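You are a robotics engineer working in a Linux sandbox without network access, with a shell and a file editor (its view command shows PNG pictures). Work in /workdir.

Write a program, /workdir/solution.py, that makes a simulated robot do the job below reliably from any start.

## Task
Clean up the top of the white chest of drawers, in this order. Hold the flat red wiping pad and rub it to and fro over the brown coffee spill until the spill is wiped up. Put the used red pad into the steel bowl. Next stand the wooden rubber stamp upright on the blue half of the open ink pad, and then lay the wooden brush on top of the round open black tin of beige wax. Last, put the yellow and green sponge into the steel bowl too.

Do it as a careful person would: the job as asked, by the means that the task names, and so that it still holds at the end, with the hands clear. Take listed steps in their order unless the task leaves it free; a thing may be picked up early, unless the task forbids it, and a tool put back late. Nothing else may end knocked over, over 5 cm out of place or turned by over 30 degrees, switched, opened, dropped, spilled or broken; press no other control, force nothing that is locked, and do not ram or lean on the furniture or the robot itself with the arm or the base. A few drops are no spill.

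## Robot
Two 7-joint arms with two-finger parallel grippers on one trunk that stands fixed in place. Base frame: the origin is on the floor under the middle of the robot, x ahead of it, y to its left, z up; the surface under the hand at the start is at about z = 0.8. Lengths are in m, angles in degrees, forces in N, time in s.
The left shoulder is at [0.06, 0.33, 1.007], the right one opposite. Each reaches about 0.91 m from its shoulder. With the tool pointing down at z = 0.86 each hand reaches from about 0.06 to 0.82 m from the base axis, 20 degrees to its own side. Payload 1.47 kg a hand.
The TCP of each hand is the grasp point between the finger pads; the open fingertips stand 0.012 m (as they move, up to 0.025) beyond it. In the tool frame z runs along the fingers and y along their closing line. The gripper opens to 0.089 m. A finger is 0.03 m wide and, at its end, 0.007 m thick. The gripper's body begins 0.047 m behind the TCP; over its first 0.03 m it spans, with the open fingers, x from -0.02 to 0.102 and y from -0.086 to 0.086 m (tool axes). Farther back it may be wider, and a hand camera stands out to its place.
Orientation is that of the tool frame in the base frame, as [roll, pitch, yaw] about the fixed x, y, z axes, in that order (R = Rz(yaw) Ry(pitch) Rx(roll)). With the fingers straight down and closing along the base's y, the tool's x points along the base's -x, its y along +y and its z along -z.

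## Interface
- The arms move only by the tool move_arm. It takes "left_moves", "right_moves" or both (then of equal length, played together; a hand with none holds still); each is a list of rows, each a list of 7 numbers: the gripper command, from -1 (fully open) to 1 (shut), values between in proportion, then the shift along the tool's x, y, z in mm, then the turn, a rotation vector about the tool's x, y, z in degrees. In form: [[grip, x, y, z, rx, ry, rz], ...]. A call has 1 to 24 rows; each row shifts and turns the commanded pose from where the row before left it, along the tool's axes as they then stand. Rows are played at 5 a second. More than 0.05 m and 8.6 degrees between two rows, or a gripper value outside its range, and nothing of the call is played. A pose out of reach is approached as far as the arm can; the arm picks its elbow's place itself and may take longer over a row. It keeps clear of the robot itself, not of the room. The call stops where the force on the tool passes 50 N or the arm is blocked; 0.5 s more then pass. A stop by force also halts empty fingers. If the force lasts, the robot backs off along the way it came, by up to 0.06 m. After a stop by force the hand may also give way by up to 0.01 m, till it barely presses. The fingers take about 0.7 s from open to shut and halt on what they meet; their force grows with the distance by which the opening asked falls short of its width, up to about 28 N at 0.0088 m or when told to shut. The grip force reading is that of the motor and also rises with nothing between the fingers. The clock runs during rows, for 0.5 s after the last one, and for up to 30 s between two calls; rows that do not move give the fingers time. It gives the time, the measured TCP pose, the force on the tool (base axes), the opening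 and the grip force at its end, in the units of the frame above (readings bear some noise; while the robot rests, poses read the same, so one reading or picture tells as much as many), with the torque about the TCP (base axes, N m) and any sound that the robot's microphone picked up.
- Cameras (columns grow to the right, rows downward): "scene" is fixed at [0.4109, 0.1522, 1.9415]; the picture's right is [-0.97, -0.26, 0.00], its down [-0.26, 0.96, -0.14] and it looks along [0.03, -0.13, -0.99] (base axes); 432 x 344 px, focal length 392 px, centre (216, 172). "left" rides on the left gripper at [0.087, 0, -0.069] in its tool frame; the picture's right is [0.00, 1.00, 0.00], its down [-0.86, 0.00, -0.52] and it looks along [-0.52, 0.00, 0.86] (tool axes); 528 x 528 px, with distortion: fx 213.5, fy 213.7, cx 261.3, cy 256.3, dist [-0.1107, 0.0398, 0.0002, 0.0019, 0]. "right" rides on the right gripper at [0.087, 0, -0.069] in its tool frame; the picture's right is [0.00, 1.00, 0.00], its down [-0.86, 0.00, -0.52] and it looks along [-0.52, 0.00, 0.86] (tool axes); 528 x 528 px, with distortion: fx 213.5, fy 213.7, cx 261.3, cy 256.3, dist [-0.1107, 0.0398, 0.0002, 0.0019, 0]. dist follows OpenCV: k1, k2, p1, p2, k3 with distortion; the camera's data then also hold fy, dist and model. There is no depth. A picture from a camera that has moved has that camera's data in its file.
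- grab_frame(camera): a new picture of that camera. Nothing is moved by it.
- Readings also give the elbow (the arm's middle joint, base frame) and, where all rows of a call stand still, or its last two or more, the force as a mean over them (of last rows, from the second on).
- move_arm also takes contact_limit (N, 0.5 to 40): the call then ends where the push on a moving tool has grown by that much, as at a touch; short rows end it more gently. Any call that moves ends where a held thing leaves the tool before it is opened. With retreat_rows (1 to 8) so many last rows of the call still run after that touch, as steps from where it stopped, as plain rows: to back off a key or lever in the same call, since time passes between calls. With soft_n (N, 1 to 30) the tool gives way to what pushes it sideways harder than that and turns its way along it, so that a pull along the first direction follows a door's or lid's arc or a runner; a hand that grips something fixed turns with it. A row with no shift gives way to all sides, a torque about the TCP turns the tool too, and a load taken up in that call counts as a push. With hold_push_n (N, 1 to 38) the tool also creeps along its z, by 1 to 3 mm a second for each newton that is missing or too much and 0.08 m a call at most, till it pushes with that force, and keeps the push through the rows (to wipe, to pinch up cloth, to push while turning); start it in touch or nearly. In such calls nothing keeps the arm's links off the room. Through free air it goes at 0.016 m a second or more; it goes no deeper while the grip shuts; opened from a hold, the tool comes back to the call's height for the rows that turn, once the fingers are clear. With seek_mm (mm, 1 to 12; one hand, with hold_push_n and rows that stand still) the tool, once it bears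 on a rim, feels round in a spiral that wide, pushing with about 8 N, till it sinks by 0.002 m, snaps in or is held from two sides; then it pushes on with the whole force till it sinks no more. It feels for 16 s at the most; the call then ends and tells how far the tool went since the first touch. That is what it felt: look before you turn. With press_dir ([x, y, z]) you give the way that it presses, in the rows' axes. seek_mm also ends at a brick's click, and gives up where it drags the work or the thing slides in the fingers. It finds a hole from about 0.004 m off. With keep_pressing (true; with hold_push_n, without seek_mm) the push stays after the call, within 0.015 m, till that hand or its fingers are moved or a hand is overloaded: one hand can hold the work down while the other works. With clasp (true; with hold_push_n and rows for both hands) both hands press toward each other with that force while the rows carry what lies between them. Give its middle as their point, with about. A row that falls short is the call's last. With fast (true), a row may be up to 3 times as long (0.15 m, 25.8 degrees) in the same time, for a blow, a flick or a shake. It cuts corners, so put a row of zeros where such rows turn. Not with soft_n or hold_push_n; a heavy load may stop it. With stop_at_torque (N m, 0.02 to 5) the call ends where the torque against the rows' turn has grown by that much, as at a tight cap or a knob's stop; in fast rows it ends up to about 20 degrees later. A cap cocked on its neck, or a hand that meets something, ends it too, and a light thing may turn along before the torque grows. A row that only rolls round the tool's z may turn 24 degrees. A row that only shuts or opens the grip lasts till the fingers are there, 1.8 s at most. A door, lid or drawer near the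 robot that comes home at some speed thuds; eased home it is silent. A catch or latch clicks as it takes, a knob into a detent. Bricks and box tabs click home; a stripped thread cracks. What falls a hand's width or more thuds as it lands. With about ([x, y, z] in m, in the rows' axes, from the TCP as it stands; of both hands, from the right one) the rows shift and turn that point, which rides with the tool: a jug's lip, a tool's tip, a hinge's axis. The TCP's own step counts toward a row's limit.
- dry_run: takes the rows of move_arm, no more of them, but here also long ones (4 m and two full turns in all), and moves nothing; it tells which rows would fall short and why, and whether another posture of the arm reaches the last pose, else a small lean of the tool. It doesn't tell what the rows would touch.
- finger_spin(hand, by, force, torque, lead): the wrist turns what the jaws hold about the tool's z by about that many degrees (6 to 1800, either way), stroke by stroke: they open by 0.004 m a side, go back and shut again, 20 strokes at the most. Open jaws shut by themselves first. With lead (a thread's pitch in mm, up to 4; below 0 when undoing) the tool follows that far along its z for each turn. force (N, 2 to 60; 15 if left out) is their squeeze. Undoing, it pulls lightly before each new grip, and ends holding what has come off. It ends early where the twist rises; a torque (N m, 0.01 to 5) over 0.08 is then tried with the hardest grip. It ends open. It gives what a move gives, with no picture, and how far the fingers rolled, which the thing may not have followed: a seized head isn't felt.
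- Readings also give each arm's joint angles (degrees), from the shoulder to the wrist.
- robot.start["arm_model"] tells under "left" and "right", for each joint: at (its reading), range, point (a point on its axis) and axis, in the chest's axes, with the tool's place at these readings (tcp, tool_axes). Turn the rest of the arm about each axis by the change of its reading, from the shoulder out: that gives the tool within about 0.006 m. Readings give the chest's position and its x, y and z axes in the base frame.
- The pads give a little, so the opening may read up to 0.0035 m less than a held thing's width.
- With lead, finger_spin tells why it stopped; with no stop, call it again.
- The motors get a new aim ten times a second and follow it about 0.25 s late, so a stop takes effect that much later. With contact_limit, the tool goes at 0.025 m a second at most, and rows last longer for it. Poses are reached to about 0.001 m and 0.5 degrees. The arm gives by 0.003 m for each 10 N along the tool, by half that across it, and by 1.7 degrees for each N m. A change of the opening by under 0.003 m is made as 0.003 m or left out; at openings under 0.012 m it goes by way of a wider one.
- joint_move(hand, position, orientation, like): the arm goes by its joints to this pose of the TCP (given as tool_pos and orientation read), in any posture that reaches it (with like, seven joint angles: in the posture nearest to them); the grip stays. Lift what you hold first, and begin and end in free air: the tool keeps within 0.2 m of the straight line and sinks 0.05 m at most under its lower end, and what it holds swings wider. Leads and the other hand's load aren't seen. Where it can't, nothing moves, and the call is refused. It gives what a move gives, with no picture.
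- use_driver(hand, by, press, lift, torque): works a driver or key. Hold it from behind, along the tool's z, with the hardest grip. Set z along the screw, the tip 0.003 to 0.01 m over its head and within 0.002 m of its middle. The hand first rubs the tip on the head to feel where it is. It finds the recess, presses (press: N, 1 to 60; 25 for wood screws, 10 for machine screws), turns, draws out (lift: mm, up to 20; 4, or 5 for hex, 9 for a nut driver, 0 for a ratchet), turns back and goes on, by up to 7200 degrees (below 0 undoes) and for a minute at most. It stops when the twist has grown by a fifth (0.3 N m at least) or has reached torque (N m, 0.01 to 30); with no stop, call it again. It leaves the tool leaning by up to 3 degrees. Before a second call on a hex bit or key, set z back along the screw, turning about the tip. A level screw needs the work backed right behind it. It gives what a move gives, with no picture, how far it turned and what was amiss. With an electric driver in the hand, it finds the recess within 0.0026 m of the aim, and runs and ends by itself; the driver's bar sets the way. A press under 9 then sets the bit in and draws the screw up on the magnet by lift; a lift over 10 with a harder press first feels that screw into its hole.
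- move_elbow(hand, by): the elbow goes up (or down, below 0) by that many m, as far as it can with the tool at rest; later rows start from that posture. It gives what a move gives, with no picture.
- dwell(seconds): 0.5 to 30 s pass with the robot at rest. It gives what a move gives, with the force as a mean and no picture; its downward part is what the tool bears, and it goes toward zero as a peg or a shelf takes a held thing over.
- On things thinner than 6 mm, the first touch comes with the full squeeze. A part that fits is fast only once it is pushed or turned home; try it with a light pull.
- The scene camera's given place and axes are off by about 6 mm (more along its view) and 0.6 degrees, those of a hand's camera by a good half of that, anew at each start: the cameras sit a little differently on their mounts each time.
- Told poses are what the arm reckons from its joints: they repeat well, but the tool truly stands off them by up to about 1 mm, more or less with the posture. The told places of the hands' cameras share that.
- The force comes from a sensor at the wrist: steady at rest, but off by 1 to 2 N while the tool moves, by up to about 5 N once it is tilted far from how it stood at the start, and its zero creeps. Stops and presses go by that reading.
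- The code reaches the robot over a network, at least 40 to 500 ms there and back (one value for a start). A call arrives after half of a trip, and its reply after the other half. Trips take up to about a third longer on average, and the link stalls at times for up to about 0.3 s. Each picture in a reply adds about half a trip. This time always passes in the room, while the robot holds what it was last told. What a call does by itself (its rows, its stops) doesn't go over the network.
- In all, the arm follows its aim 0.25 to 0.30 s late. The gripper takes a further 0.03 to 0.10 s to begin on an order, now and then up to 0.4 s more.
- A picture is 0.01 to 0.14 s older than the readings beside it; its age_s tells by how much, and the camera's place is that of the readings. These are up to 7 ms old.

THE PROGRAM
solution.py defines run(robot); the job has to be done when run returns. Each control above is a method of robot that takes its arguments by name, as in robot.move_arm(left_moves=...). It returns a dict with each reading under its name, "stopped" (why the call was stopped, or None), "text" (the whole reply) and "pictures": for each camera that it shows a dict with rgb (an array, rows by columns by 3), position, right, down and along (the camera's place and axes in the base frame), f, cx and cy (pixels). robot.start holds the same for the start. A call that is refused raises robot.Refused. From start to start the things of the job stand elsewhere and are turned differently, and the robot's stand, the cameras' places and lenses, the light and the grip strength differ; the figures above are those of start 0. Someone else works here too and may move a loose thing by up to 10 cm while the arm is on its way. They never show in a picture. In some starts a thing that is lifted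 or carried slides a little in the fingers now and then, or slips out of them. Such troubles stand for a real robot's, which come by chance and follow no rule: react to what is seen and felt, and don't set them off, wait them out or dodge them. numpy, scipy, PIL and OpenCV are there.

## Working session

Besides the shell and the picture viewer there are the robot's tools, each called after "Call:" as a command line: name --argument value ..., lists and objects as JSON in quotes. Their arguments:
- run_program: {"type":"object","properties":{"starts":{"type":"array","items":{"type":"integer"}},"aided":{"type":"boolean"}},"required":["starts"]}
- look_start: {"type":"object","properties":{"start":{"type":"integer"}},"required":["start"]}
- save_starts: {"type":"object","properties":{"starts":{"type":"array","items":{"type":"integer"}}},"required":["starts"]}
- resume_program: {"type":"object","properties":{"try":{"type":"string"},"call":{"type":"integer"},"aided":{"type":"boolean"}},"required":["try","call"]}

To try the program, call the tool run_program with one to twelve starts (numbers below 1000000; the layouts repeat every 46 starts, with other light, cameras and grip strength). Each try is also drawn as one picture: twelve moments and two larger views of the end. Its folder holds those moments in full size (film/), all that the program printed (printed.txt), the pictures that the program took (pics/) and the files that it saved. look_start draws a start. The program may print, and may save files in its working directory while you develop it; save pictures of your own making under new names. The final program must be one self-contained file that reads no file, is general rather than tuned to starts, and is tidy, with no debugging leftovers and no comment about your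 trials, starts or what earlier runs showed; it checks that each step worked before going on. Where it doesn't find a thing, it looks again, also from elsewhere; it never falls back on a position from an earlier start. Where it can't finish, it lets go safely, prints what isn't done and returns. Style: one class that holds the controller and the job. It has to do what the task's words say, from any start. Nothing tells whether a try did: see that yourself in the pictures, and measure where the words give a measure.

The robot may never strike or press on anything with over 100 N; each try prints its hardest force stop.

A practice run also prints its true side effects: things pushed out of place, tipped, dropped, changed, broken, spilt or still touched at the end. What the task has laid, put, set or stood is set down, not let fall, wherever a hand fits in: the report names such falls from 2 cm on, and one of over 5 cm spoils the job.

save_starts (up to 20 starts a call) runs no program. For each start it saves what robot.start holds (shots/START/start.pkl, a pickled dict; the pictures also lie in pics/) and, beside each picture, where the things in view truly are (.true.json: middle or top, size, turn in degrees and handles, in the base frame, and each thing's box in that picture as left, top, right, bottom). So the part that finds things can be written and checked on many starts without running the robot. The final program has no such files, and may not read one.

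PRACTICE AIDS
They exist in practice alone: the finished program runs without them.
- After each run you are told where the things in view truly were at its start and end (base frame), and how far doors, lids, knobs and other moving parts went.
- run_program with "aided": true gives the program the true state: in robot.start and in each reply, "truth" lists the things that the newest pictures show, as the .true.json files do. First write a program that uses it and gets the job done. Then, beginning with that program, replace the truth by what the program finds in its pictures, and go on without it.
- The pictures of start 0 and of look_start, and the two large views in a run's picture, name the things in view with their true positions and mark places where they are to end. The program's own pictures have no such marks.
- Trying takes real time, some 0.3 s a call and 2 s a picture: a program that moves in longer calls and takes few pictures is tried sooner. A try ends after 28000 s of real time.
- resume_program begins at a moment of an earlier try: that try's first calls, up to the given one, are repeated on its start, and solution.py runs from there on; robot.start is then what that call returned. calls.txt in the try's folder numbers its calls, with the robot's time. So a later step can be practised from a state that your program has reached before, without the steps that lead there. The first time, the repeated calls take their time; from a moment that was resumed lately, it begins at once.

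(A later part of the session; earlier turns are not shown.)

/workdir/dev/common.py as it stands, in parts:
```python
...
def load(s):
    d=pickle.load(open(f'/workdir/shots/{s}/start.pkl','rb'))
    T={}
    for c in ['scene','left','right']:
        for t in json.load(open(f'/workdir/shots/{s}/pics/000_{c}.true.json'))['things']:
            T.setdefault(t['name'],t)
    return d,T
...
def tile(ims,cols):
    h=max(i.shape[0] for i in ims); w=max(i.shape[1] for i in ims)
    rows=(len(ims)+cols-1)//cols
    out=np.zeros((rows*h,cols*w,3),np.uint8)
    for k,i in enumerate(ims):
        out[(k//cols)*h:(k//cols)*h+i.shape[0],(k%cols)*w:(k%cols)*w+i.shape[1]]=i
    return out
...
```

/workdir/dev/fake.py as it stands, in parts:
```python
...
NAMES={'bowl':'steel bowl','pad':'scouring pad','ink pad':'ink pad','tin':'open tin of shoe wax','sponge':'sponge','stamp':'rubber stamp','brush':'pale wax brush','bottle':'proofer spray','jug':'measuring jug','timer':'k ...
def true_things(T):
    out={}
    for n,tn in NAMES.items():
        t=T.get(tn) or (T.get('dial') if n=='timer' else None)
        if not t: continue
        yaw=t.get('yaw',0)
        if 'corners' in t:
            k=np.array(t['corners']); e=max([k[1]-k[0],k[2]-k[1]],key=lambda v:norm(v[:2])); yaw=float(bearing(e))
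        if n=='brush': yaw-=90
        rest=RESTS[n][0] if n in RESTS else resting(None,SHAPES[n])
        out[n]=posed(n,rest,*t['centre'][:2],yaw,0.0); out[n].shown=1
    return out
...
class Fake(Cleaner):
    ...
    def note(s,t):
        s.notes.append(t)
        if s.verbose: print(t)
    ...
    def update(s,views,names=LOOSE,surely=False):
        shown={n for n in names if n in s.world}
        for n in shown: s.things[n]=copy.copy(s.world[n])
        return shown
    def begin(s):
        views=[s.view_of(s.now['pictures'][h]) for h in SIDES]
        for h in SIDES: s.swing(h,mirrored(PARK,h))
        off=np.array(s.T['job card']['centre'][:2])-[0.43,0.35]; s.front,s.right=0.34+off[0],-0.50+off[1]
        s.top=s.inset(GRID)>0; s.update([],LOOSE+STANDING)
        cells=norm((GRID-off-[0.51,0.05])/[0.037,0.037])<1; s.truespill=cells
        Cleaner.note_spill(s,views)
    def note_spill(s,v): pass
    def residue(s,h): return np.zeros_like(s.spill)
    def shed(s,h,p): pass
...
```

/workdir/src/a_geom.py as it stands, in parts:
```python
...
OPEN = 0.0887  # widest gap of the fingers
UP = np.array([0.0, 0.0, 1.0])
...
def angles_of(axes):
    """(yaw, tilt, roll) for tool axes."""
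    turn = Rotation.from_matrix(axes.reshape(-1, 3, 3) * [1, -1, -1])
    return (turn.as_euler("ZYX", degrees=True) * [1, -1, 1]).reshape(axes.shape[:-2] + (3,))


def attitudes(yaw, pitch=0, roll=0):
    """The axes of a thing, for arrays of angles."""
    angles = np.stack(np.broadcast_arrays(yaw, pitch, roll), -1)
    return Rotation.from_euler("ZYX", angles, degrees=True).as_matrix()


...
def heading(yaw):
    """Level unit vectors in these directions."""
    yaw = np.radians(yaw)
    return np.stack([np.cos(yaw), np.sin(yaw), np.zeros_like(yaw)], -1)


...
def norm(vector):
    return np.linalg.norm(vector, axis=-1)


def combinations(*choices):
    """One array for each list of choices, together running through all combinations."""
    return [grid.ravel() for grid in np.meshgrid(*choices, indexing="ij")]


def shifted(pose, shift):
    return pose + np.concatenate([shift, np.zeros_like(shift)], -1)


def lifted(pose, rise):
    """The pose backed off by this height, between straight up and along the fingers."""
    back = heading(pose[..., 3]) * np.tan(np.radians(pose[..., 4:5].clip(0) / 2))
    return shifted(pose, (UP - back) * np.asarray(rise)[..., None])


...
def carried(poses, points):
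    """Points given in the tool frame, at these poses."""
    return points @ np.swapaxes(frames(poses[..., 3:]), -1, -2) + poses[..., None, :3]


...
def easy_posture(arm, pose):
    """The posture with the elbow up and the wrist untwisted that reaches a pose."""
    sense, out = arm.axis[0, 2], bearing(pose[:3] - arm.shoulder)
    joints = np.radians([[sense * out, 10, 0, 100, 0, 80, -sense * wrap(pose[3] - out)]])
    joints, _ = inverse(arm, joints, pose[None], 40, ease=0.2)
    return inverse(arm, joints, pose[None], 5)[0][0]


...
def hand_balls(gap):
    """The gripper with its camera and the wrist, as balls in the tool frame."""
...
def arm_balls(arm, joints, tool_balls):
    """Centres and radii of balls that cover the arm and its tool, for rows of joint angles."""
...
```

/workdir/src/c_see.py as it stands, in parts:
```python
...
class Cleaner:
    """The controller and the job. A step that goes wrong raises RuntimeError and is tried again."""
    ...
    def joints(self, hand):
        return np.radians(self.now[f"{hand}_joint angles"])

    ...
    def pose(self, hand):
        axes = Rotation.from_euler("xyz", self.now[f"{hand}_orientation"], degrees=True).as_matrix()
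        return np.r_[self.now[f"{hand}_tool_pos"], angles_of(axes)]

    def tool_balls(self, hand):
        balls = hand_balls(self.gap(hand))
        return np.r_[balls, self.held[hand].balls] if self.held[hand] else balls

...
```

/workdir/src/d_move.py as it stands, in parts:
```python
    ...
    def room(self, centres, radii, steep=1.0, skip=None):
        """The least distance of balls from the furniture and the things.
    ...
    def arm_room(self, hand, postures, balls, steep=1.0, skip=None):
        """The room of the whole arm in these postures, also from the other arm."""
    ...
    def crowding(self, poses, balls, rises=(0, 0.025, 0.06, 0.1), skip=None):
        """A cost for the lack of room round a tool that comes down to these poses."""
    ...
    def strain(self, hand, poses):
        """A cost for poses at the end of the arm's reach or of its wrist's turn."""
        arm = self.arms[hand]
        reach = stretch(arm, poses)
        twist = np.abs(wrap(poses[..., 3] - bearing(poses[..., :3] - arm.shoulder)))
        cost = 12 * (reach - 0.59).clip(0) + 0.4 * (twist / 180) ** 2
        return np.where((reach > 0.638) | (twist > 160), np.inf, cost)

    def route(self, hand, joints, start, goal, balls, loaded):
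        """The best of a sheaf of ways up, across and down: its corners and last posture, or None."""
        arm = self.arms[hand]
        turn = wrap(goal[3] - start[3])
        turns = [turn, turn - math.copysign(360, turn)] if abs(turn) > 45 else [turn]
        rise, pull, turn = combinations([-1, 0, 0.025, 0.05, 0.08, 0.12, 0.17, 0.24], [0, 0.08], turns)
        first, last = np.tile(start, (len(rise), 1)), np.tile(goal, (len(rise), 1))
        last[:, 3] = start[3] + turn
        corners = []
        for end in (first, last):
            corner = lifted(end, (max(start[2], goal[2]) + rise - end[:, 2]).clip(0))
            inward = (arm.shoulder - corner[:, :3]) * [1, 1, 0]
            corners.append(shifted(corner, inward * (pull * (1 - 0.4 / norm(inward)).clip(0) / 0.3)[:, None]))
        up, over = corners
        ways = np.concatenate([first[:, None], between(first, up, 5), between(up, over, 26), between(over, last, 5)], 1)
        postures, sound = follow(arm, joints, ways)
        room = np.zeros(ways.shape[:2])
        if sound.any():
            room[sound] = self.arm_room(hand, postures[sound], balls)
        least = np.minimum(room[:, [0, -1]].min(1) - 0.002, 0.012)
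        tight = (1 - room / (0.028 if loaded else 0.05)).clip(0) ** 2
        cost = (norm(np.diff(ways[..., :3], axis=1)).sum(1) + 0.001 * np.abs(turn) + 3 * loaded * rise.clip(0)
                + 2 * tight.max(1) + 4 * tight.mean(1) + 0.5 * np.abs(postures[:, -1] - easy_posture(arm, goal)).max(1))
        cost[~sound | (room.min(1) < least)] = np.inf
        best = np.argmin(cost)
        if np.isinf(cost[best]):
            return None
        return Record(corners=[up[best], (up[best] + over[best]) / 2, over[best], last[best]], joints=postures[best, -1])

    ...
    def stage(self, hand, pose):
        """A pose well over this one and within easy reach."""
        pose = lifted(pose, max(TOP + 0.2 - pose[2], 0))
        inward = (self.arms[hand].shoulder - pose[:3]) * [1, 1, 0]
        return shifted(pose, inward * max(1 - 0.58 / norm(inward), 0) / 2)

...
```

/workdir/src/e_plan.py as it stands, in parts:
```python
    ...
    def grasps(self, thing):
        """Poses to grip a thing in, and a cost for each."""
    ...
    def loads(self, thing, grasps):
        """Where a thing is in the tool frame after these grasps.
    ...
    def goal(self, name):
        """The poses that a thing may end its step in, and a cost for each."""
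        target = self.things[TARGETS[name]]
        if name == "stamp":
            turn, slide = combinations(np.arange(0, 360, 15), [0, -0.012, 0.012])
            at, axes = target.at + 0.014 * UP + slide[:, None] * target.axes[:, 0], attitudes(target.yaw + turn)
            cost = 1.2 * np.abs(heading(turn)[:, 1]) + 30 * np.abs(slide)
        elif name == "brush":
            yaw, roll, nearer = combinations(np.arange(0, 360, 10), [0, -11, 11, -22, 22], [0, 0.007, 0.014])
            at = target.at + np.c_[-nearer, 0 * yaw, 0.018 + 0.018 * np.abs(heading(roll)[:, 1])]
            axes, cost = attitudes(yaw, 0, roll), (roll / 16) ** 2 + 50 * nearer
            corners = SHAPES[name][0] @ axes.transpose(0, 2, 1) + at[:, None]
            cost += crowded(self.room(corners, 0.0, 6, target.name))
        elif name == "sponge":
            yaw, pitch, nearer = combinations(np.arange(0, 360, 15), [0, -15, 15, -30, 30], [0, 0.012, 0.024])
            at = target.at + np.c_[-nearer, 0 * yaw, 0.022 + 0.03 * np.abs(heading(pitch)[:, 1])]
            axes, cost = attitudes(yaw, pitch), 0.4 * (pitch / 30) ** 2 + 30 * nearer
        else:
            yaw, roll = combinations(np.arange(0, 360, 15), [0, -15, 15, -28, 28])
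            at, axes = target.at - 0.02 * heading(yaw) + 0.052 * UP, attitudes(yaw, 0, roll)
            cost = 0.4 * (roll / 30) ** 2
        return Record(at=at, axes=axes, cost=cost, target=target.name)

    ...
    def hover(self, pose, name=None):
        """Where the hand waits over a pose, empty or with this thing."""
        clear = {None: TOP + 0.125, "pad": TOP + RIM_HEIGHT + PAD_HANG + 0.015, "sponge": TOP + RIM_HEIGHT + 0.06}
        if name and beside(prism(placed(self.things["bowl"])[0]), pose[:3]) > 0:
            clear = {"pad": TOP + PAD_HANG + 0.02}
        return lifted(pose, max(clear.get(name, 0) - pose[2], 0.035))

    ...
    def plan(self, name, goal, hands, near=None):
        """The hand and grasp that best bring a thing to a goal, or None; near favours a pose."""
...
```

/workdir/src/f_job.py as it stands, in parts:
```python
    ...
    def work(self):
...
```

```bash
cd /workdir/dev && python3 - <<'EOF'
from common import *
for s in range(46):
    Ts={}
    for k in (s,s+46):
        if k<60: Ts.update(load(k)[1])
    print(s,{k[:4]:tuple(v['centre'][:2]) for k,v in Ts.items() if k in('job card','proofer spray','measuring jug','kitchen timer','dial')})
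EOF
wc -l ../src/*
```

```text
0 {'proo': (0.43, -0.332), 'job ': (0.43, 0.35)}
1 {'proo': (0.43, -0.382), 'job ': (0.43, 0.3)}
2 {'proo': (0.38, -0.382), 'job ': (0.38, 0.3), 'meas': (0.585, 0.44), 'dial': (0.66, 0.3)}
3 {'proo': (0.38, -0.382), 'job ': (0.38, 0.3)}
4 {'job ': (0.38, 0.3), 'proo': (0.38, -0.382), 'dial': (0.66, 0.3), 'meas': (0.585, 0.44)}
5 {'job ': (0.43, 0.25), 'proo': (0.43, -0.432), 'meas': (0.635, 0.39)}
6 {'job ': (0.38, 0.3), 'proo': (0.38, -0.382), 'meas': (0.585, 0.44)}
7 {'proo': (0.38, -0.332), 'job ': (0.38, 0.35)}
8 {'job ': (0.38, 0.3), 'proo': (0.38, -0.382), 'dial': (0.66, 0.3), 'meas': (0.585, 0.44), 'kitc': (0.66, 0.3)}
9 {'job ': (0.33, 0.3), 'proo': (0.479, -0.398), 'dial': (0.61, 0.3), 'meas': (0.535, 0.44), 'kitc': (0.61, 0.3)}
10 {'proo': (0.38, -0.432), 'job ': (0.38, 0.25), 'dial': (0.66, 0.25), 'meas': (0.585, 0.39), 'kitc': (0.66, 0.25)}
11 {'job ': (0.38, 0.3), 'proo': (0.38, -0.382), 'dial': (0.66, 0.3)}
12 {'proo': (0.38, -0.332), 'job ': (0.38, 0.35)}
13 {'job ': (0.38, 0.3), 'proo': (0.38, -0.382), 'meas': (0.585, 0.44), 'dial': (0.66, 0.3)}
14 {'proo': (0.38, -0.332), 'job ': (0.38, 0.35)}
15 {'job ': (0.38, 0.3), 'proo': (0.38, -0.382)}
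16 {'job ': (0.38, 0.25), 'proo': (0.38, -0.432), 'meas': (0.585, 0.39), 'dial': (0.66, 0.25)}
17 {'proo': (0.474, -0.4), 'job ': (0.33, 0.3), 'dial': (0.61, 0.3), 'kitc': (0.61, 0.3)}
18 {'proo': (0.38, -0.382), 'job ': (0.38, 0.3)}
19 {'proo': (0.38, -0.332)}
20 {'proo': (0.43, -0.382), 'job ': (0.43, 0.3)}
21 {'job ': (0.43, 0.25), 'proo': (0.43, -0.432)}
22 {'proo': (0.38, -0.432), 'job ': (0.38, 0.25)}
23 {'proo': (0.38, -0.332), 'job ': (0.38, 0.35)}
24 {'proo': (0.38, -0.382), 'job ': (0.38, 0.3)}
25 {'proo': (0.469, -0.4), 'job ': (0.33, 0.3)}
26 {'proo': (0.43, -0.332), 'job ': (0.43, 0.35)}
27 {'proo': (0.38, -0.432), 'job ': (0.38, 0.25)}
28 {'proo': (0.38, -0.382), 'job ': (0.38, 0.3)}
29 {'proo': (0.43, -0.382), 'job ': (0.43, 0.3)}
30 {'proo': (0.33, -0.432), 'job ': (0.33, 0.25)}
31 {'proo': (0.43, -0.382), 'job ': (0.43, 0.3)}
32 {'proo': (0.43, -0.332), 'job ': (0.43, 0.35)}
33 {'proo': (0.43, -0.382), 'job ': (0.43, 0.3)}
34 {'job ': (0.38, 0.3), 'proo': (0.38, -0.382), 'dial': (0.66, 0.3), 'meas': (0.585, 0.44)}
35 {'job ': (0.43, 0.3), 'proo': (0.43, -0.382)}
36 {'proo': (0.38, -0.382), 'job ': (0.38, 0.3)}
37 {'job ': (0.38, 0.3), 'proo': (0.38, -0.382), 'dial': (0.66, 0.3), 'meas': (0.585, 0.44), 'kitc': (0.66, 0.3)}
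38 {'proo': (0.43, -0.432), 'job ': (0.43, 0.25), 'meas': (0.635, 0.39)}
39 {'job ': (0.38, 0.3), 'proo': (0.38, -0.382), 'dial': (0.66, 0.3), 'meas': (0.585, 0.44), 'kitc': (0.66, 0.3)}
40 {'proo': (0.38, -0.382), 'job ': (0.38, 0.3)}
41 {'proo': (0.38, -0.382), 'job ': (0.38, 0.3)}
42 {'proo': (0.38, -0.382), 'job ': (0.38, 0.3), 'meas': (0.585, 0.44), 'dial': (0.66, 0.3)}
43 {'proo': (0.43, -0.332), 'job ': (0.43, 0.35)}
44 {'job ': (0.43, 0.35), 'proo': (0.43, -0.332)}
45 {'proo': (0.38, -0.332), 'job ': (0.38, 0.35)}
  375 ../src/a_geom.py
  199 ../src/b_vision.py
  168 ../src/c_see.py
  212 ../src/d_move.py
  203 ../src/e_plan.py
  304 ../src/f_job.py
 1461 total
```

```bash
cd /workdir/dev && python3 - <<'EOF'
p='fake.py'; s=open(p).read()
s=s.replace("def true_things(T):\n    out={}\n","""def offset(T):
    return np.array(T['job card']['centre'][:2])-[0.43,0.35] if 'job card' in T else np.array(T['proofer spray']['centre'][:2])-[0.43,-0.332]
def true_things(T):
    out={}; T=dict(T); o=offset(T)
    T['measuring jug']={'centre':list(o+[0.635,0.49])}; T['kitchen timer']={'centre':list(o+[0.71,0.35])}
""")
s=s.replace("off=np.array(s.T['job card']['centre'][:2])-[0.43,0.35];","off=offset(s.T);")
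s=s.replace("        Cleaner.note_spill(s,views)\n","        Cleaner.note_spill(s,views)\n        if s.spill is None: s.spill=s.dirty=cells; s.note('NOSPILL')\n")
open(p,'w').write(s)
EOF
timeout 500 python3 fake.py 0 v
```

```text
SHOVE pad [0.028 0.028]
SHOVE pad [0.04 0.  ]
SHOVE pad [-0.028  0.028]
SHOVE pad [0.   0.04]
SHOVE pad [0.028 0.028]
SHOVE pad [0.   0.04]
SHOVE pad [-0.028  0.028]
SHOVE pad [ 0.028 -0.028]
stamp l g[0 0 0] r[-55 -0  0]
brush l g[23 40 0] r[-60 40  0]
sponge l g[335  0  0] r[-60 -0  0]
sponge r g[330 15  0] r[-0 -0 -0]
SHOVE pad [-0.028  0.028]
SHOVE pad [0.   0.04]
SHOVE pad [0.   0.04]
SHOVE pad [-0.028  0.028]
SHOVE pad [0.   0.04]
SHOVE pad [0.028 0.028]
SHOVE pad [0.028 0.028]
SHOVE pad [0.028 0.028]
Not done: the spill isn't wiped up; the pad isn't at the bowl
0 cpu 9 sim 406 calls 191 SHOVE pad [0.028 0.028] | SHOVE pad [0.04 0.  ] | SHOVE pad [-0.028  0.028] | SHOVE pad [0.   0.04] | SHOVE pad [0.028 0.028] | SHOVE pad [0.   0.04] | SHOVE pad [-0.028  0.028] | SHOVE pad [ 0.028 -0.028] | stamp l g[0 0 0] r[-55 -0  0] | brush l g[23 40 0] r[-60 40  0] | sponge l g[335  0  0] r[-60 -0  0] | sponge r g[330 15  0] r[-0 -0 -0] | SHOVE pad [-0.028  0.028] | SHOVE pad [0.   0.04] | SHOVE pad [0.   0.04] | SHOVE pad [-0.028  0.028] | SHOVE pad [0.   0.04] | SHOVE pad [0.028 0.028] | SHOVE pad [0.028 0.028] | SHOVE pad [0.028 0.028] []
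```

```bash
cd /workdir/dev && cat > q1.py <<'EOF'
from fake import *
d,T=load(0); c=Fake(d,T,True); c.begin()
th=c.things['pad']; g,co=c.grasps(th); print(np.c_[g,co,c.crowding(g,hand_balls(OPEN),skip='pad'),c.strain('right',g)])
goal=c.goal('pad'); at,ax=c.loads(th,g)
print(at[0],ax[0])
tools=goal.axes@ax[0].T; poses=np.c_[goal.at-(tools@at[0]),angles_of(tools)]
b=hand_balls(OPEN)
for p in poses[:5]:
    C=carried(p,b[:,:3]); r=c.room(C[:,None],b[:,3:4],6,'pad'); print(p,r.min(),b[r.argmin()],C[r.argmin()])
EOF
python3 q1.py
```

```text
[[  0.412  -0.104   0.821  33.      0.     -3.      0.      0.      0.   ]
 [  0.422  -0.098   0.821  33.      0.     -3.      0.72    0.      0.   ]
 [  0.402  -0.111   0.821  33.      0.     -3.      0.72    0.      0.   ]
 [  0.432  -0.091   0.821  33.      0.     -3.      1.44    0.      0.   ]
 [  0.392  -0.117   0.821  33.      0.     -3.      1.44    0.      0.   ]
 [  0.412  -0.104   0.821 213.      0.      3.      0.      0.        inf]
 [  0.422  -0.098   0.821 213.      0.      3.      0.72    0.        inf]
 [  0.402  -0.111   0.821 213.      0.      3.      0.72    0.        inf]
 [  0.432  -0.091   0.821 213.      0.      3.      1.44    0.        inf]
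 [  0.392  -0.117   0.821 213.      0.      3.      1.44    0.        inf]
 [  0.45   -0.164   0.821 213.      0.     -3.      0.      0.        inf]
 [  0.44   -0.17    0.821 213.      0.     -3.      0.72    0.        inf]
 [  0.46   -0.157   0.821 213.      0.     -3.      0.72    0.        inf]
 [  0.43   -0.177   0.821 213.      0.     -3.      1.44    0.        inf]
 [  0.47   -0.151   0.821 213.      0.     -3.      1.44    0.        inf]
 [  0.45   -0.164   0.821 393.      0.      3.      0.      0.      0.001]
 [  0.44   -0.17    0.821 393.      0.      3.      0.72    0.      0.001]
 [  0.46   -0.157   0.821 393.      0.      3.      0.72    0.      0.001]
 [  0.43   -0.177   0.821 393.      0.      3.      1.44    0.      0.001]
 [  0.47   -0.151   0.821 393.      0.      3.      1.44    0.      0.001]]
[ 0. -0.  0.] [[ 0.  1.  0.]
 [ 1. -0.  0.]
 [ 0.  0. -1.]]
[ 0.673 -0.281  0.852 90.    -0.     0.   ] 0.002829442918450737 [ 0.008 -0.066 -0.049  0.01 ] [ 0.607 -0.273  0.901]
[  0.673  -0.281   0.852  90.    -15.      0.   ] -0.020465954048486803 [ 0.094  0.    -0.064  0.019] [ 0.673 -0.174  0.889]
[ 0.673 -0.281  0.852 90.    15.     0.   ] -0.007649671111507472 [-0.008 -0.075 -0.056  0.01 ] [ 0.598 -0.303  0.904]
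[  0.673  -0.281   0.852  90.    -28.      0.   ] -0.010454212983658444 [ 0.008 -0.075 -0.056  0.01 ] [ 0.598 -0.248  0.898]
[ 0.673 -0.281  0.852 90.    28.     0.   ] -0.010454202201065474 [-0.008 -0.075 -0.056  0.01 ] [ 0.598 -0.314  0.898]
```

```bash
cd /workdir && python3 - <<'EOF'
p='/workdir/src/e_plan.py'; s=open(p).read()
s=s.replace('''            yaw, roll = combinations(np.arange(0, 360, 15), [0, -15, 15, -28, 28])
            at, axes = target.at - 0.02 * heading(yaw) + 0.052 * UP, attitudes(yaw, 0, roll)
            cost = 0.4 * (roll / 30) ** 2
''','''            yaw, roll = combinations(np.arange(0, 360, 15), [0, -12, 12, -24, 24])
            axes, cost = attitudes(yaw, 0, roll), 0.4 * (roll / 30) ** 2
            at = target.at + 0.098 * UP - axes @ [0.01, 0, 0.04]
''')
open(p,'w').write(s)
EOF
cd dev; (timeout 550 python3 fake.py $(seq 0 2 45) > /tmp/f0.txt 2>&1 &  timeout 550 python3 fake.py $(seq 1 2 45) > /tmp/f1.txt 2>&1; wait); sort -n /tmp/f0.txt /tmp/f1.txt | cut -c1-420
```

```text
0 cpu 5 sim 193 calls 83 pad r g[33 0 -3] r[-0 -0 0] | stroke -165 0.07 1.00 | stamp l g[0 0 0] r[-55 -0  0] | brush l g[23 40 0] r[-60 40  0] | sponge l g[335  0  0] r[-60 -0  0] | sponge r g[330 15  0] r[-0 -0 -0] ['All done.']
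1 cpu 5 sim 149 calls 64 pad r g[15 0 -3] r[60 -0 0] | stroke 15 0.10 1.00 | stamp l g[270  0  0] r[17 -0 0] | brush l g[-26 28 -0] r[-66 27 12] | sponge r g[101 40  0] r[ 0 25 0] ['All done.']
2 cpu 5 sim 155 calls 67 pad r g[-54  0 -3] r[-0 -0 0] | stroke -0 0.11 1.00 | stamp l g[330  0  0] r[-18 -0  0] | brush r g[72 40 0] r[60 40 -0] | sponge r g[49 28 0] r[-0 13 0] ['All done.']
3 cpu 5 sim 146 calls 65 pad r g[92 0 3] r[-0 -0 0] | stroke -0 0.10 1.00 | stamp l g[300  0  0] r[20 -0 0] | brush r g[52 40 0] r[60 40 0] | sponge r g[11 15 0] r[-0 -0 -0] ['All done.']
4 cpu 5 sim 173 calls 75 pad r g[8 0 3] r[-0 -0 0] | stroke -45 0.09 1.00 | stamp l g[285  0  0] r[23 -0 0] | brush r g[67 28 0] r[40 28 0] | SHOVE sponge [-0.063 -0.03 ] | sponge r g[342 28  0] r[-0 13 -0] ['All done.']
5 cpu 5 sim 171 calls 76 pad r g[21 0 -3] r[-0 -0 0] | stroke 15 0.10 1.00 | stamp l g[60 42 0] r[-37 42  0] | brush l g[-42 40 -0] r[-60 40 -0] | sponge l g[319  0  0] r[-30 -0  0] | sponge r g[330 15  0] r[15 -0 -0] ['All done.']
6 cpu 5 sim 150 calls 67 pad r g[359  0  3] r[-0 -0 0] | stroke 30 0.10 1.00 | stamp l g[0 0 0] r[-40 -0  0] | brush l g[14 28 0] r[-50 28 -0] | sponge r g[55 40 0] r[15 10 0] ['All done.']
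7 cpu 5 sim 152 calls 65 pad r g[107  0  3] r[-30 -0  0] | stroke 45 0.11 1.00 | stamp l g[345  0  0] r[-12 -0  0] | brush r g[74 15 0] r[40 15 -0] | sponge r g[ 1 40 0] r[45 10 -0] ['All done.']
8 cpu 5 sim 174 calls 75 pad r g[82 0 3] r[-0 -0 0] | stroke 30 0.11 1.00 | stamp l g[ 0 30 0] r[-52 30  0] | SHOVE brush [-0.063  0.03 ] | brush l g[-72 50 -0] r[-10 50  0] | sponge l g[334  0  0] r[-45 30  0] ['All done.']
9 cpu 8 sim 107 calls 76 pad r g[42 0 -3] r[-0 -0 0] | stroke 105 0.05 1.00 | TROUBLE no clear way for the right hand | TROUBLE no clear way for the right hand | TROUBLE no clear way for the right hand | TROUBLE no clear way for the right hand | TROUBLE no clear way for the right hand | TROUBLE no clear way for the right hand | TROUBLE no clear way for the right hand | TROUBLE no clear way for the right hand | TROUBL
10 cpu 6 sim 214 calls 94 SHOVE ink pad [0.017 0.017] | pad r g[-6 0 3] r[-0 -0 0] | stroke 60 0.07 1.00 | stamp l g[330  0  0] r[-21 -0  0] | brush r g[-35 28 -0] r[60 28 0] | SHOVE sponge [-0.07  0.  ] | sponge l g[278 15  0] r[-30 15  0] | sponge r g[120 15  0] r[ 0 -0 0] ['All done.']
11 cpu 5 sim 176 calls 78 pad r g[-13  0 -3] r[30 -0 0] | stroke 45 0.09 1.00 | stamp l g[315  0  0] r[-8 -0 0] | brush l g[-39 28 -0] r[-60 28  0] | sponge l g[322  0  0] r[-60 -0  0] | sponge r g[330 15  0] r[-45 -0 -0] ['All done.']
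12 cpu 6 sim 196 calls 88 SHOVE ink pad [0.024 0.   ] | pad r g[366  0  3] r[-0 -0 0] | stroke 15 0.10 1.00 | stamp l g[345  0  0] r[-42 -0  0] | brush l g[ 1 15 0] r[10 15 -0] | sponge l g[84 28 0] r[-60 28  0] | sponge r g[30 15 0] r[-0 -0 0] ['All done.']
13 cpu 6 sim 175 calls 77 pad r g[99 0 3] r[-0 -0 0] | stroke 0 0.09 1.00 | stamp r g[45 15 0] r[25 15 0] | brush l g[249 28  0] r[-50 28  0] | sponge l g[343 28  0] r[-60 28  0] | sponge r g[330 15  0] r[-0 -0 -0] ['All done.']
14 cpu 5 sim 176 calls 78 pad r g[26 0 3] r[-0 -0 0] | stroke 45 0.10 1.00 | stamp l g[315 15  0] r[12 15 0] | brush l g[15 28 0] r[-50 28  0] | sponge l g[353 40  0] r[-30 40  0] | sponge r g[330 15  0] r[45 -0 0] ['All done.']
15 cpu 5 sim 147 calls 65 pad r g[ 5 0 -3] r[30 -0 0] | stroke -45 0.09 1.00 | stamp l g[0 0 0] r[-63 -0  0] | brush l g[-75 28 -0] r[-60 28  0] | sponge r g[360 15  0] r[45 -0 0] ['All done.']
16 cpu 5 sim 150 calls 66 pad r g[338  0  3] r[-15 -0  0] | stroke 0 0.10 1.00 | stamp l g[315  0  0] r[-20 -0  0] | brush r g[27 28 0] r[60 28 0] | sponge r g[96 15 0] r[45 -0 0] ['All done.']
17 cpu 9 sim 112 calls 78 pad r g[-10  0 -3] r[-0 -0 0] | stroke -15 0.10 1.00 | TROUBLE no clear way for the right hand | TROUBLE no clear way for the right hand | TROUBLE no clear way for the right hand | TROUBLE no clear way for the right hand | TROUBLE no clear way for the right hand | TROUBLE no clear way for the right hand | TROUBLE no clear way for the right hand | TROUBLE no clear way for the right hand | TRO
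18 cpu 5 sim 183 calls 78 pad r g[-37  0 -3] r[ 0 -0 0] | stroke 45 0.10 1.00 | stamp l g[315  0  0] r[-25 -0  0] | SHOVE brush [-0.063  0.03 ] | brush l g[-65 28 -0] r[-40 28  0] | sponge r g[56 28 0] r[-15 13 -0] ['All done.']
19 cpu 5 sim 164 calls 69 pad r g[97 0 3] r[-15 -0  0] | stroke -90 0.07 1.00 | stamp l g[0 0 0] r[39 -0 0] | brush l g[-4 40 -0] r[-60 40  0] | sponge r g[352 50  0] r[15 20 -0] ['All done.']
20 cpu 5 sim 151 calls 66 pad r g[360  0  3] r[-0 -0 0] | stroke 30 0.10 1.00 | stamp l g[345  0  0] r[24 -0 0] | brush r g[62 50 0] r[20 50 0] | sponge r g[90 15 0] r[-0 -0 -0] ['All done.']
21 cpu 5 sim 169 calls 77 pad r g[387  0  3] r[-0 -0 0] | stroke -15 0.10 1.00 | stamp r g[75 0 0] r[13 -0 0] | brush r g[33 28 0] r[ 76 27 -12] | sponge l g[318 28  0] r[-30 28  0] | sponge r g[330 28  0] r[-0 13 -0] ['All done.']
22 cpu 5 sim 158 calls 68 pad r g[ 4 0 -3] r[-0 -0 0] | stroke 45 0.10 1.00 | stamp r g[90 0 0] r[12 -0 0] | brush r g[-7 40 -0] r[30 40 0] | sponge r g[354 40  0] r[ 0 10 0] ['All done.']
23 cpu 5 sim 178 calls 75 pad r g[323  0  3] r[-0 -0 0] | stroke 45 0.10 1.00 | stamp l g[285  0  0] r[ 8 -0 0] | SHOVE brush [-0.07  0.  ] | brush r g[83 40 0] r[ 79 39 -14] | sponge r g[91 15 0] r[ 0 -0 0] ['All done.']
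24 cpu 5 sim 139 calls 62 pad r g[98 0 3] r[-0 -0 0] | stroke 15 0.10 1.00 | stamp l g[330  0  0] r[-7 -0 0] | brush l g[-75 15 -0] r[-60 15  0] | sponge l g[317  0  0] r[-45 30  0] ['All done.']
25 cpu 8 sim 114 calls 78 pad r g[-77  0 -3] r[15 -0 0] | stroke -0 0.10 1.00 | TROUBLE no clear way for the right hand | TROUBLE no clear way for the right hand | TROUBLE no clear way for the right hand | TROUBLE no clear way for the right hand | TROUBLE no clear way for the right hand | TROUBLE no clear way for the right hand | TROUBLE no clear way for the right hand | TROUBLE no clear way for the right hand | TROU
26 cpu 6 sim 177 calls 77 pad r g[-47  0 -3] r[-0 -0 0] | stroke -30 0.09 1.00 | stamp l g[300 15  0] r[26 15 0] | brush l g[-66 40 -0] r[-60 40  0] | sponge l g[304  0  0] r[-60 -0  0] | sponge r g[120 15  0] r[-0 -0 -0] ['All done.']
27 cpu 4 sim 148 calls 65 pad r g[75 0 3] r[ 0 -0 0] | stroke 0 0.09 1.00 | stamp l g[345  0  0] r[-47 -0  0] | brush r g[45 40 0] r[ 79 39 -14] | sponge r g[41 15 0] r[-0 -0 -0] ['All done.']
28 cpu 6 sim 175 calls 79 pad r g[353  0  3] r[-0 -0 0] | stroke 30 0.08 1.00 | stamp l g[315  0  0] r[ 4 -0 0] | brush l g[ 4 28 0] r[-60 28  0] | sponge l g[317  0  0] r[-60 -0  0] | sponge r g[150 15  0] r[ 0 -0 -0] ['All done.']
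29 cpu 5 sim 186 calls 78 pad r g[95 0 3] r[ 0 -0 0] | stroke 15 0.10 1.00 | stamp l g[30 42 0] r[-40 42 -0] | brush l g[-35 50 -0] r[-60 50  0] | sponge l g[310  0  0] r[-30 -0  0] | sponge r g[300 15  0] r[-0 -0 -0] ['All done.']
30 cpu 10 sim 140 calls 67 pad r g[106  0  3] r[-0 -0 0] | stroke 15 0.10 1.00 | stamp l g[270  0  0] r[-38 -0  0] | brush l g[-82 15 -0] r[-60 15 -0] | TROUBLE no clear way for the left hand | brush l g[-82 15 -0] r[-60 15 -0] | TROUBLE no clear way for the left hand | brush l g[-82 15 -0] r[-60 15 -0] | TROUBLE no clear way for the left hand | brush l g[-82 15 -0] r[-60 15 -0] | TROUBLE no clear way for the left ha
31 cpu 6 sim 180 calls 77 SHOVE pad [0.028 0.028] | pad r g[90 0 3] r[-0 -0 0] | stroke -45 0.09 1.00 | stamp l g[15 0 0] r[-67 -0  0] | brush r g[95 28 0] r[40 28 -0] | sponge r g[80 40 0] r[15 10 -0] ['All done.']
32 cpu 5 sim 147 calls 64 pad r g[-11  0 -3] r[15 -0 0] | stroke 15 0.10 1.00 | stamp l g[0 0 0] r[-33 -0  0] | brush l g[-101  40  -0] r[-60 40  0] | sponge l g[276  0  0] r[-30 30 -0] ['All done.']
33 cpu 6 sim 181 calls 76 pad r g[180  0  3] r[15 -0 0] | stroke -90 0.08 1.00 | stamp l g[345 15  0] r[-18 15  0] | brush l g[-51 40 -0] r[-60 40  0] | SHOVE sponge [-0.07  0.  ] | sponge l g[278  0  0] r[-45 30  0] ['All done.']
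34 cpu 5 sim 156 calls 65 pad r g[410  0  3] r[-0 -0 0] | stroke 30 0.11 1.00 | stamp l g[285  0  0] r[11 -0 0] | brush l g[-14 40 -0] r[-50 40 -0] | sponge r g[74 15 0] r[-0 -0 0] ['All done.']
35 cpu 5 sim 154 calls 66 pad r g[111  0  3] r[-45 -0  0] | stroke 165 0.10 1.00 | stamp l g[285  0  0] r[ 4 -0 0] | brush l g[ 0 28 0] r[-20 28  0] | sponge r g[51 28 0] r[15 13 -0] ['All done.']
36 cpu 5 sim 143 calls 64 pad r g[77 0 3] r[-0 -0 0] | stroke 30 0.10 1.00 | stamp l g[285  0  0] r[-4 -0 0] | brush l g[-35 28 -0] r[-60 28  0] | sponge r g[33 15 0] r[45 -0 -0] ['All done.']
37 cpu 5 sim 147 calls 65 pad r g[25 0 -3] r[-0 -0 0] | stroke 45 0.10 1.00 | stamp l g[0 0 0] r[-29 -0  0] | brush r g[69 28 0] r[60 28 0] | sponge r g[87 15 0] r[-0 -0 -0] ['All done.']
38 cpu 5 sim 144 calls 64 pad r g[414  0  3] r[-60 -0  0] | stroke 30 0.10 1.00 | stamp l g[300  0  0] r[ 3 -0 0] | brush r g[-4 15 -0] r[20 15 -0] | sponge r g[91 28 0] r[-30 13 -0] ['All done.']
39 cpu 5 sim 157 calls 66 pad r g[92 0 3] r[-0 -0 0] | stroke 90 0.08 1.00 | stamp l g[60 15 0] r[-45 15 -0] | brush r g[-2 28 -0] r[50 28 0] | sponge r g[ 6 15 0] r[-0 -0 0] ['All done.']
40 cpu 6 sim 154 calls 67 pad r g[14 0 -3] r[-0 -0 0] | stroke -0 0.10 1.00 | stamp l g[ 0 15 0] r[-54 15  0] | brush l g[-84 28 -0] r[-50 28  0] | sponge r g[40 40 0] r[-0 10 0] ['All done.']
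41 cpu 5 sim 152 calls 66 pad r g[91 0 3] r[15 -0 0] | stroke -0 0.10 1.00 | stamp l g[285  0  0] r[16 -0 0] | brush l g[37 28 0] r[-66 27 12] | sponge r g[153 15  0] r[15 -0 0] ['All done.']
42 cpu 6 sim 170 calls 74 SHOVE pad [0.028 0.028] | pad r g[449  0  3] r[15 -0 0] | stroke 15 0.10 1.00 | stamp l g[330  0  0] r[-7 -0 0] | brush l g[ 0 40 0] r[-60 40  0] | sponge r g[63 28 0] r[15 13 -0] ['All done.']
43 cpu 5 sim 153 calls 66 pad r g[34 0 -3] r[15 12 0] | stroke 90 0.08 1.00 | stamp l g[0 0 0] r[ 2 -0 0] | brush l g[29 40 0] r[-60 40 -0] | sponge r g[ 8 28 0] r[30 13 -0] ['All done.']
44 cpu 5 sim 144 calls 63 pad r g[ 6 0 -3] r[15 -0 0] | stroke 30 0.10 1.00 | stamp l g[285  0  0] r[ 8 -0 0] | brush l g[-42 28 -0] r[-66 27 12] | sponge l g[322  0  0] r[-30 30  0] ['All done.']
45 cpu 5 sim 204 calls 89 SHOVE ink pad [0.    0.024] | pad r g[23 0 -3] r[-0 -0 0] | stroke 75 0.09 1.00 | stamp r g[75 0 0] r[40 -0 0] | brush r g[50 40 0] r[60 40 0] | sponge l g[337 40  0] r[-60 40  0] | sponge r g[330 15  0] r[-0 -0 -0] ['All done.']
```

```bash
cd /workdir/dev && python3 fake.py 9 v 2>&1 | head -30; python3 fake.py 30 v 2>&1 | head -30
```

```text
Traceback (most recent call last):
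  File "/tmp/sol_3048.py", line 1423, in step
    self.survey(name, TARGETS[name])
    ~~~~~~~~~~~^^^^^^^^^^^^^^^^^^^^^
  File "/tmp/sol_3048.py", line 719, in survey
    self.park(hand)
    ~~~~~~~~~^^^^^^
  File "/tmp/sol_3048.py", line 931, in park
    self.travel(hand, park)
    ~~~~~~~~~~~^^^^^^^^^^^^
  File "/tmp/sol_3048.py", line 912, in travel
    raise RuntimeError(f"no clear way for the {hand} hand")
RuntimeError: no clear way for the right hand
Traceback (most recent call last):
  File "/tmp/sol_3048.py", line 1423, in step
    self.survey(name, TARGETS[name])
    ~~~~~~~~~~~^^^^^^^^^^^^^^^^^^^^^
  File "/tmp/sol_3048.py", line 719, in survey
    self.park(hand)
    ~~~~~~~~~^^^^^^
  File "/tmp/sol_3048.py", line 931, in park
    self.travel(hand, park)
    ~~~~~~~~~~~^^^^^^^^^^^^
  File "/tmp/sol_3048.py", line 912, in travel
    raise RuntimeError(f"no clear way for the {hand} hand")
RuntimeError: no clear way for the right hand
Traceback (most recent call last):
  File "/tmp/sol_3048.py", line 1423, in step
    self.survey(name, TARGETS[name])
    ~~~~~~~~~~~^^^^^^^^^^^^^^^^^^^^^
Traceback (most recent call last):
  File "/tmp/sol_3050.py", line 1431, in step
    self.bring(name)
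    ~~~~~~~~~~^^^^^^
  File "/tmp/sol_3050.py", line 1257, in bring
    return self.put(self.pick(name, goal, plan), goal)
                    ~~~~~~~~~^^^^^^^^^^^^^^^^^^
  File "/workdir/dev/fake.py", line 73, in pick
    h=super().pick(name,goal,plan); del s.world[name]; return h
  File "/tmp/sol_3050.py", line 1169, in pick
    self.approach(hand, self.hover(aimed), GRIPS[name].open)
    ~~~~~~~~~~~~~^^^^^^^^^^^^^^^^^^^^^^^^^^^^^^^^^^^^^^^^^^^
  File "/tmp/sol_3050.py", line 924, in approach
    self.travel(hand, self.stage(hand, hover))
    ~~~~~~~~~~~^^^^^^^^^^^^^^^^^^^^^^^^^^^^^^^
  File "/tmp/sol_3050.py", line 912, in travel
    raise RuntimeError(f"no clear way for the {hand} hand")
RuntimeError: no clear way for the left hand
Traceback (most recent call last):
  File "/tmp/sol_3050.py", line 1431, in step
    self.bring(name)
    ~~~~~~~~~~^^^^^^
  File "/tmp/sol_3050.py", line 1257, in bring
    return self.put(self.pick(name, goal, plan), goal)
                    ~~~~~~~~~^^^^^^^^^^^^^^^^^^
  File "/workdir/dev/fake.py", line 73, in pick
    h=super().pick(name,goal,plan); del s.world[name]; return h
  File "/tmp/sol_3050.py", line 1169, in pick
    self.approach(hand, self.hover(aimed), GRIPS[name].open)
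    ~~~~~~~~~~~~~^^^^^^^^^^^^^^^^^^^^^^^^^^^^^^^^^^^^^^^^^^^
```

```bash
cd /workdir && python3 - <<'EOF'
p='/workdir/src/d_move.py'; s=open(p).read()
a=s.index("        rise, pull, turn = combinations("); b=s.index("        up, over = corners")
s=s[:a]+'''        low, high = sorted([start[2], goal[2]])
        levels = np.r_[np.arange(low, high - 0.02, 0.06), high + np.array([0, 0.025, 0.05, 0.08, 0.12, 0.17, 0.24])]
        level, pull, turn = combinations(levels, [0, 0.08, 0.2], turns)
        first, last = np.tile(start, (len(level), 1)), np.tile(goal, (len(level), 1))
        last[:, 3] = start[3] + turn
        corners = []
        for end in (first, last):
            corner = lifted(end, (level - end[:, 2]).clip(0))
            inward = (arm.shoulder - corner[:, :3]) * [1, 1, 0]
            corners.append(shifted(corner, inward * (pull * (1 - 0.4 / norm(inward)).clip(0) / 0.3)[:, None]))
'''+s[b:]
s=s.replace("3 * loaded * rise.clip(0)","3 * loaded * (level - high).clip(0)")
open(p,'w').write(s)
EOF
cd dev; cat > q1.py <<'EOF'
from fake import *
d,T=load(30); c=Fake(d,T,True); c.begin()
pl=c.plan('brush',c.goal('brush'),['left']); h=c.hover(pl.grasp); st=c.stage('left',h); print(c.things['brush'].at,h,st,c.front)
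for p in (h,st):
    j=easy_posture(c.arms['left'],p); print(np.degrees(j)); C,r=arm_balls(c.arms['left'],j[None],hand_balls(OPEN)); ro=c.room(C[0][:,None],r[:,None]); print(ro.min(),ro.argmin(),C[0][ro.argmin()], c.arm_room('left',j[None],hand_balls(OPEN)))
    print(c.route('left',c.joints('left'),c.pose('left'),p,hand_balls(OPEN),False))
EOF
python3 q1.py; python3 fake.py 9 17 25
```

```text
[ 0.498 -0.048  0.8  ] [  0.496  -0.036   0.925 -82.     15.      0.   ] [  0.495  -0.026   1.    -82.     15.      0.   ] 0.24000000000000005
[ 34.608  14.043   2.299 109.84   13.939  46.301 -53.997]
0.0744578060613964 12 [ 0.447 -0.034  0.914] [0.074]
namespace(corners=[array([  0.4 ,   0.33,   1.16,  -0.  ,  32.  , -12.  ]), array([  0.448,   0.147,   1.042, -41.   ,  23.5  ,  -6.   ]), array([  0.496,  -0.036,   0.925, -82.   ,  15.   ,   0.   ]), array([  0.496,  -0.036,   0.925, -82.   ,  15.   ,   0.   ])], joints=array([ 0.558,  0.246,  0.089,  1.918,  0.227,  0.806, -0.931]))
[ 34.412   8.82    1.173 104.091  12.67   57.276 -52.393]
0.06556667063840066 8 [0.347 0.126 1.264] [0.066]
namespace(corners=[array([  0.4 ,   0.33,   1.16,  -0.  ,  32.  , -12.  ]), array([  0.447,   0.152,   1.08 , -41.   ,  23.5  ,  -6.   ]), array([  0.495,  -0.026,   1.   , -82.   ,  15.   ,   0.   ]), array([  0.495,  -0.026,   1.   , -82.   ,  15.   ,   0.   ])], joints=array([ 0.538,  0.154,  0.087,  1.817,  0.209,  0.998, -0.906]))
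9 cpu 11 sim 107 calls 76 pad r g[42 0 -3] r[-0 -0 0] | stroke 105 0.05 1.00 | TROUBLE no clear way for the right hand | TROUBLE no clear way for the right hand | TROUBLE no clear way for the right hand | TROUBLE no clear way for the right hand | TROUBLE no clear way for the right hand | TROUBLE no clear way for the right hand | TROUBLE no clear way for the right hand | TROUBLE no clear way for the right hand | TROUBLE no clear way for the right hand | TROUBLE no clear way for the right hand | TROUBLE no clear way for the right hand | TROUBLE no clear way for the right hand | TROUBLE no clear way for the right hand | TROUBLE no clear way for the right hand | TROUBLE no clear way for the right hand | TROUBLE no clear  ["Not done: the stamp isn't at the ink pad; the brush isn't at the tin; the sponge isn't at the bowl"]
17 cpu 12 sim 112 calls 78 pad r g[-10  0 -3] r[-0 -0 0] | stroke -15 0.10 1.00 | TROUBLE no clear way for the right hand | TROUBLE no clear way for the right hand | TROUBLE no clear way for the right hand | TROUBLE no clear way for the right hand | TROUBLE no clear way for the right hand | TROUBLE no clear way for the right hand | TROUBLE no clear way for the right hand | TROUBLE no clear way for the right hand | TROUBLE no clear way for the right hand | TROUBLE no clear way for the right hand | TROUBLE no clear way for the right hand | TROUBLE no clear way for the right hand | TROUBLE no clear way for the right hand | TROUBLE no clear way for the right hand | TROUBLE no clear way for the right hand | TROUBLE no clea ["Not done: the stamp isn't at the ink pad; the brush isn't at the tin; the sponge isn't at the bowl"]
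25 cpu 11 sim 114 calls 78 pad r g[-77  0 -3] r[15 -0 0] | stroke -0 0.10 1.00 | TROUBLE no clear way for the right hand | TROUBLE no clear way for the right hand | TROUBLE no clear way for the right hand | TROUBLE no clear way for the right hand | TROUBLE no clear way for the right hand | TROUBLE no clear way for the right hand | TROUBLE no clear way for the right hand | TROUBLE no clear way for the right hand | TROUBLE no clear way for the right hand | TROUBLE no clear way for the right hand | TROUBLE no clear way for the right hand | TROUBLE no clear way for the right hand | TROUBLE no clear way for the right hand | TROUBLE no clear way for the right hand | TROUBLE no clear way for the right hand | TROUBLE no clear ["Not done: the stamp isn't at the ink pad; the brush isn't at the tin; the sponge isn't at the bowl"]
```

```bash
cd /workdir/dev; cat > q1.py <<'EOF'
from fake import *
class D(Fake):
    def travel(c,hand,goal):
        try: super().travel(hand,goal)
        except RuntimeError:
            print('pose',c.pose(hand),np.degrees(c.joints(hand)),'goal',goal)
            for j in (c.joints(hand),easy_posture(c.arms[hand],goal)):
                C,r=arm_balls(c.arms[hand],j[None],c.tool_balls(hand)); ro=c.room(C[0][:,None],r[:,None]); print(np.degrees(j),ro.min(),ro.argmin(),C[0][ro.argmin()], c.arm_room(hand,j[None],c.tool_balls(hand)))
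            raise SystemExit
for s in (9,30):
    d,T=load(s); c=D(d,T)
    try: c.work()
    except SystemExit: pass
print(np.degrees(c.arms['left'].limits))
EOF
python3 q1.py
```

```text
pose [ 0.58  -0.321  1.    60.     0.    -0.   ] [  8.335   8.683  -7.944 101.016   1.271  70.388 -59.948] goal [ 0.4  -0.33  1.16 -0.   32.   12.  ]
[  8.335   8.683  -7.944 101.016   1.271  70.388 -59.948] 0.03388431507310702 7 [ 0.366 -0.321  1.296] [0.034]
[  1.096 -49.924  -6.823 137.189  10.502  62.129 -10.593] 0.08293424470284481 97 [ 0.317 -0.363  1.293] [0.083]
pose [  0.4    0.33   1.16   0.    32.   -12.  ] [ 19.587 -53.048 -17.218 137.338  -4.949  61.426   2.608] goal [  0.495  -0.026   1.    -82.     15.      0.   ]
[ 19.587 -53.048 -17.218 137.338  -4.949  61.426   2.608] -0.02538633405875962 4 [-0.082  0.425  1.302] [-0.025]
[ 34.412   8.82    1.173 104.091  12.67   57.276 -52.393] 0.06556667063840066 8 [0.347 0.126 1.264] [0.066]
[[-175.  175.]
 [-116.  118.]
 [-175.  175.]
 [  -3.  181.]
 [-175.  175.]
 [ -95.  178.]
 [-175.  175.]]
```

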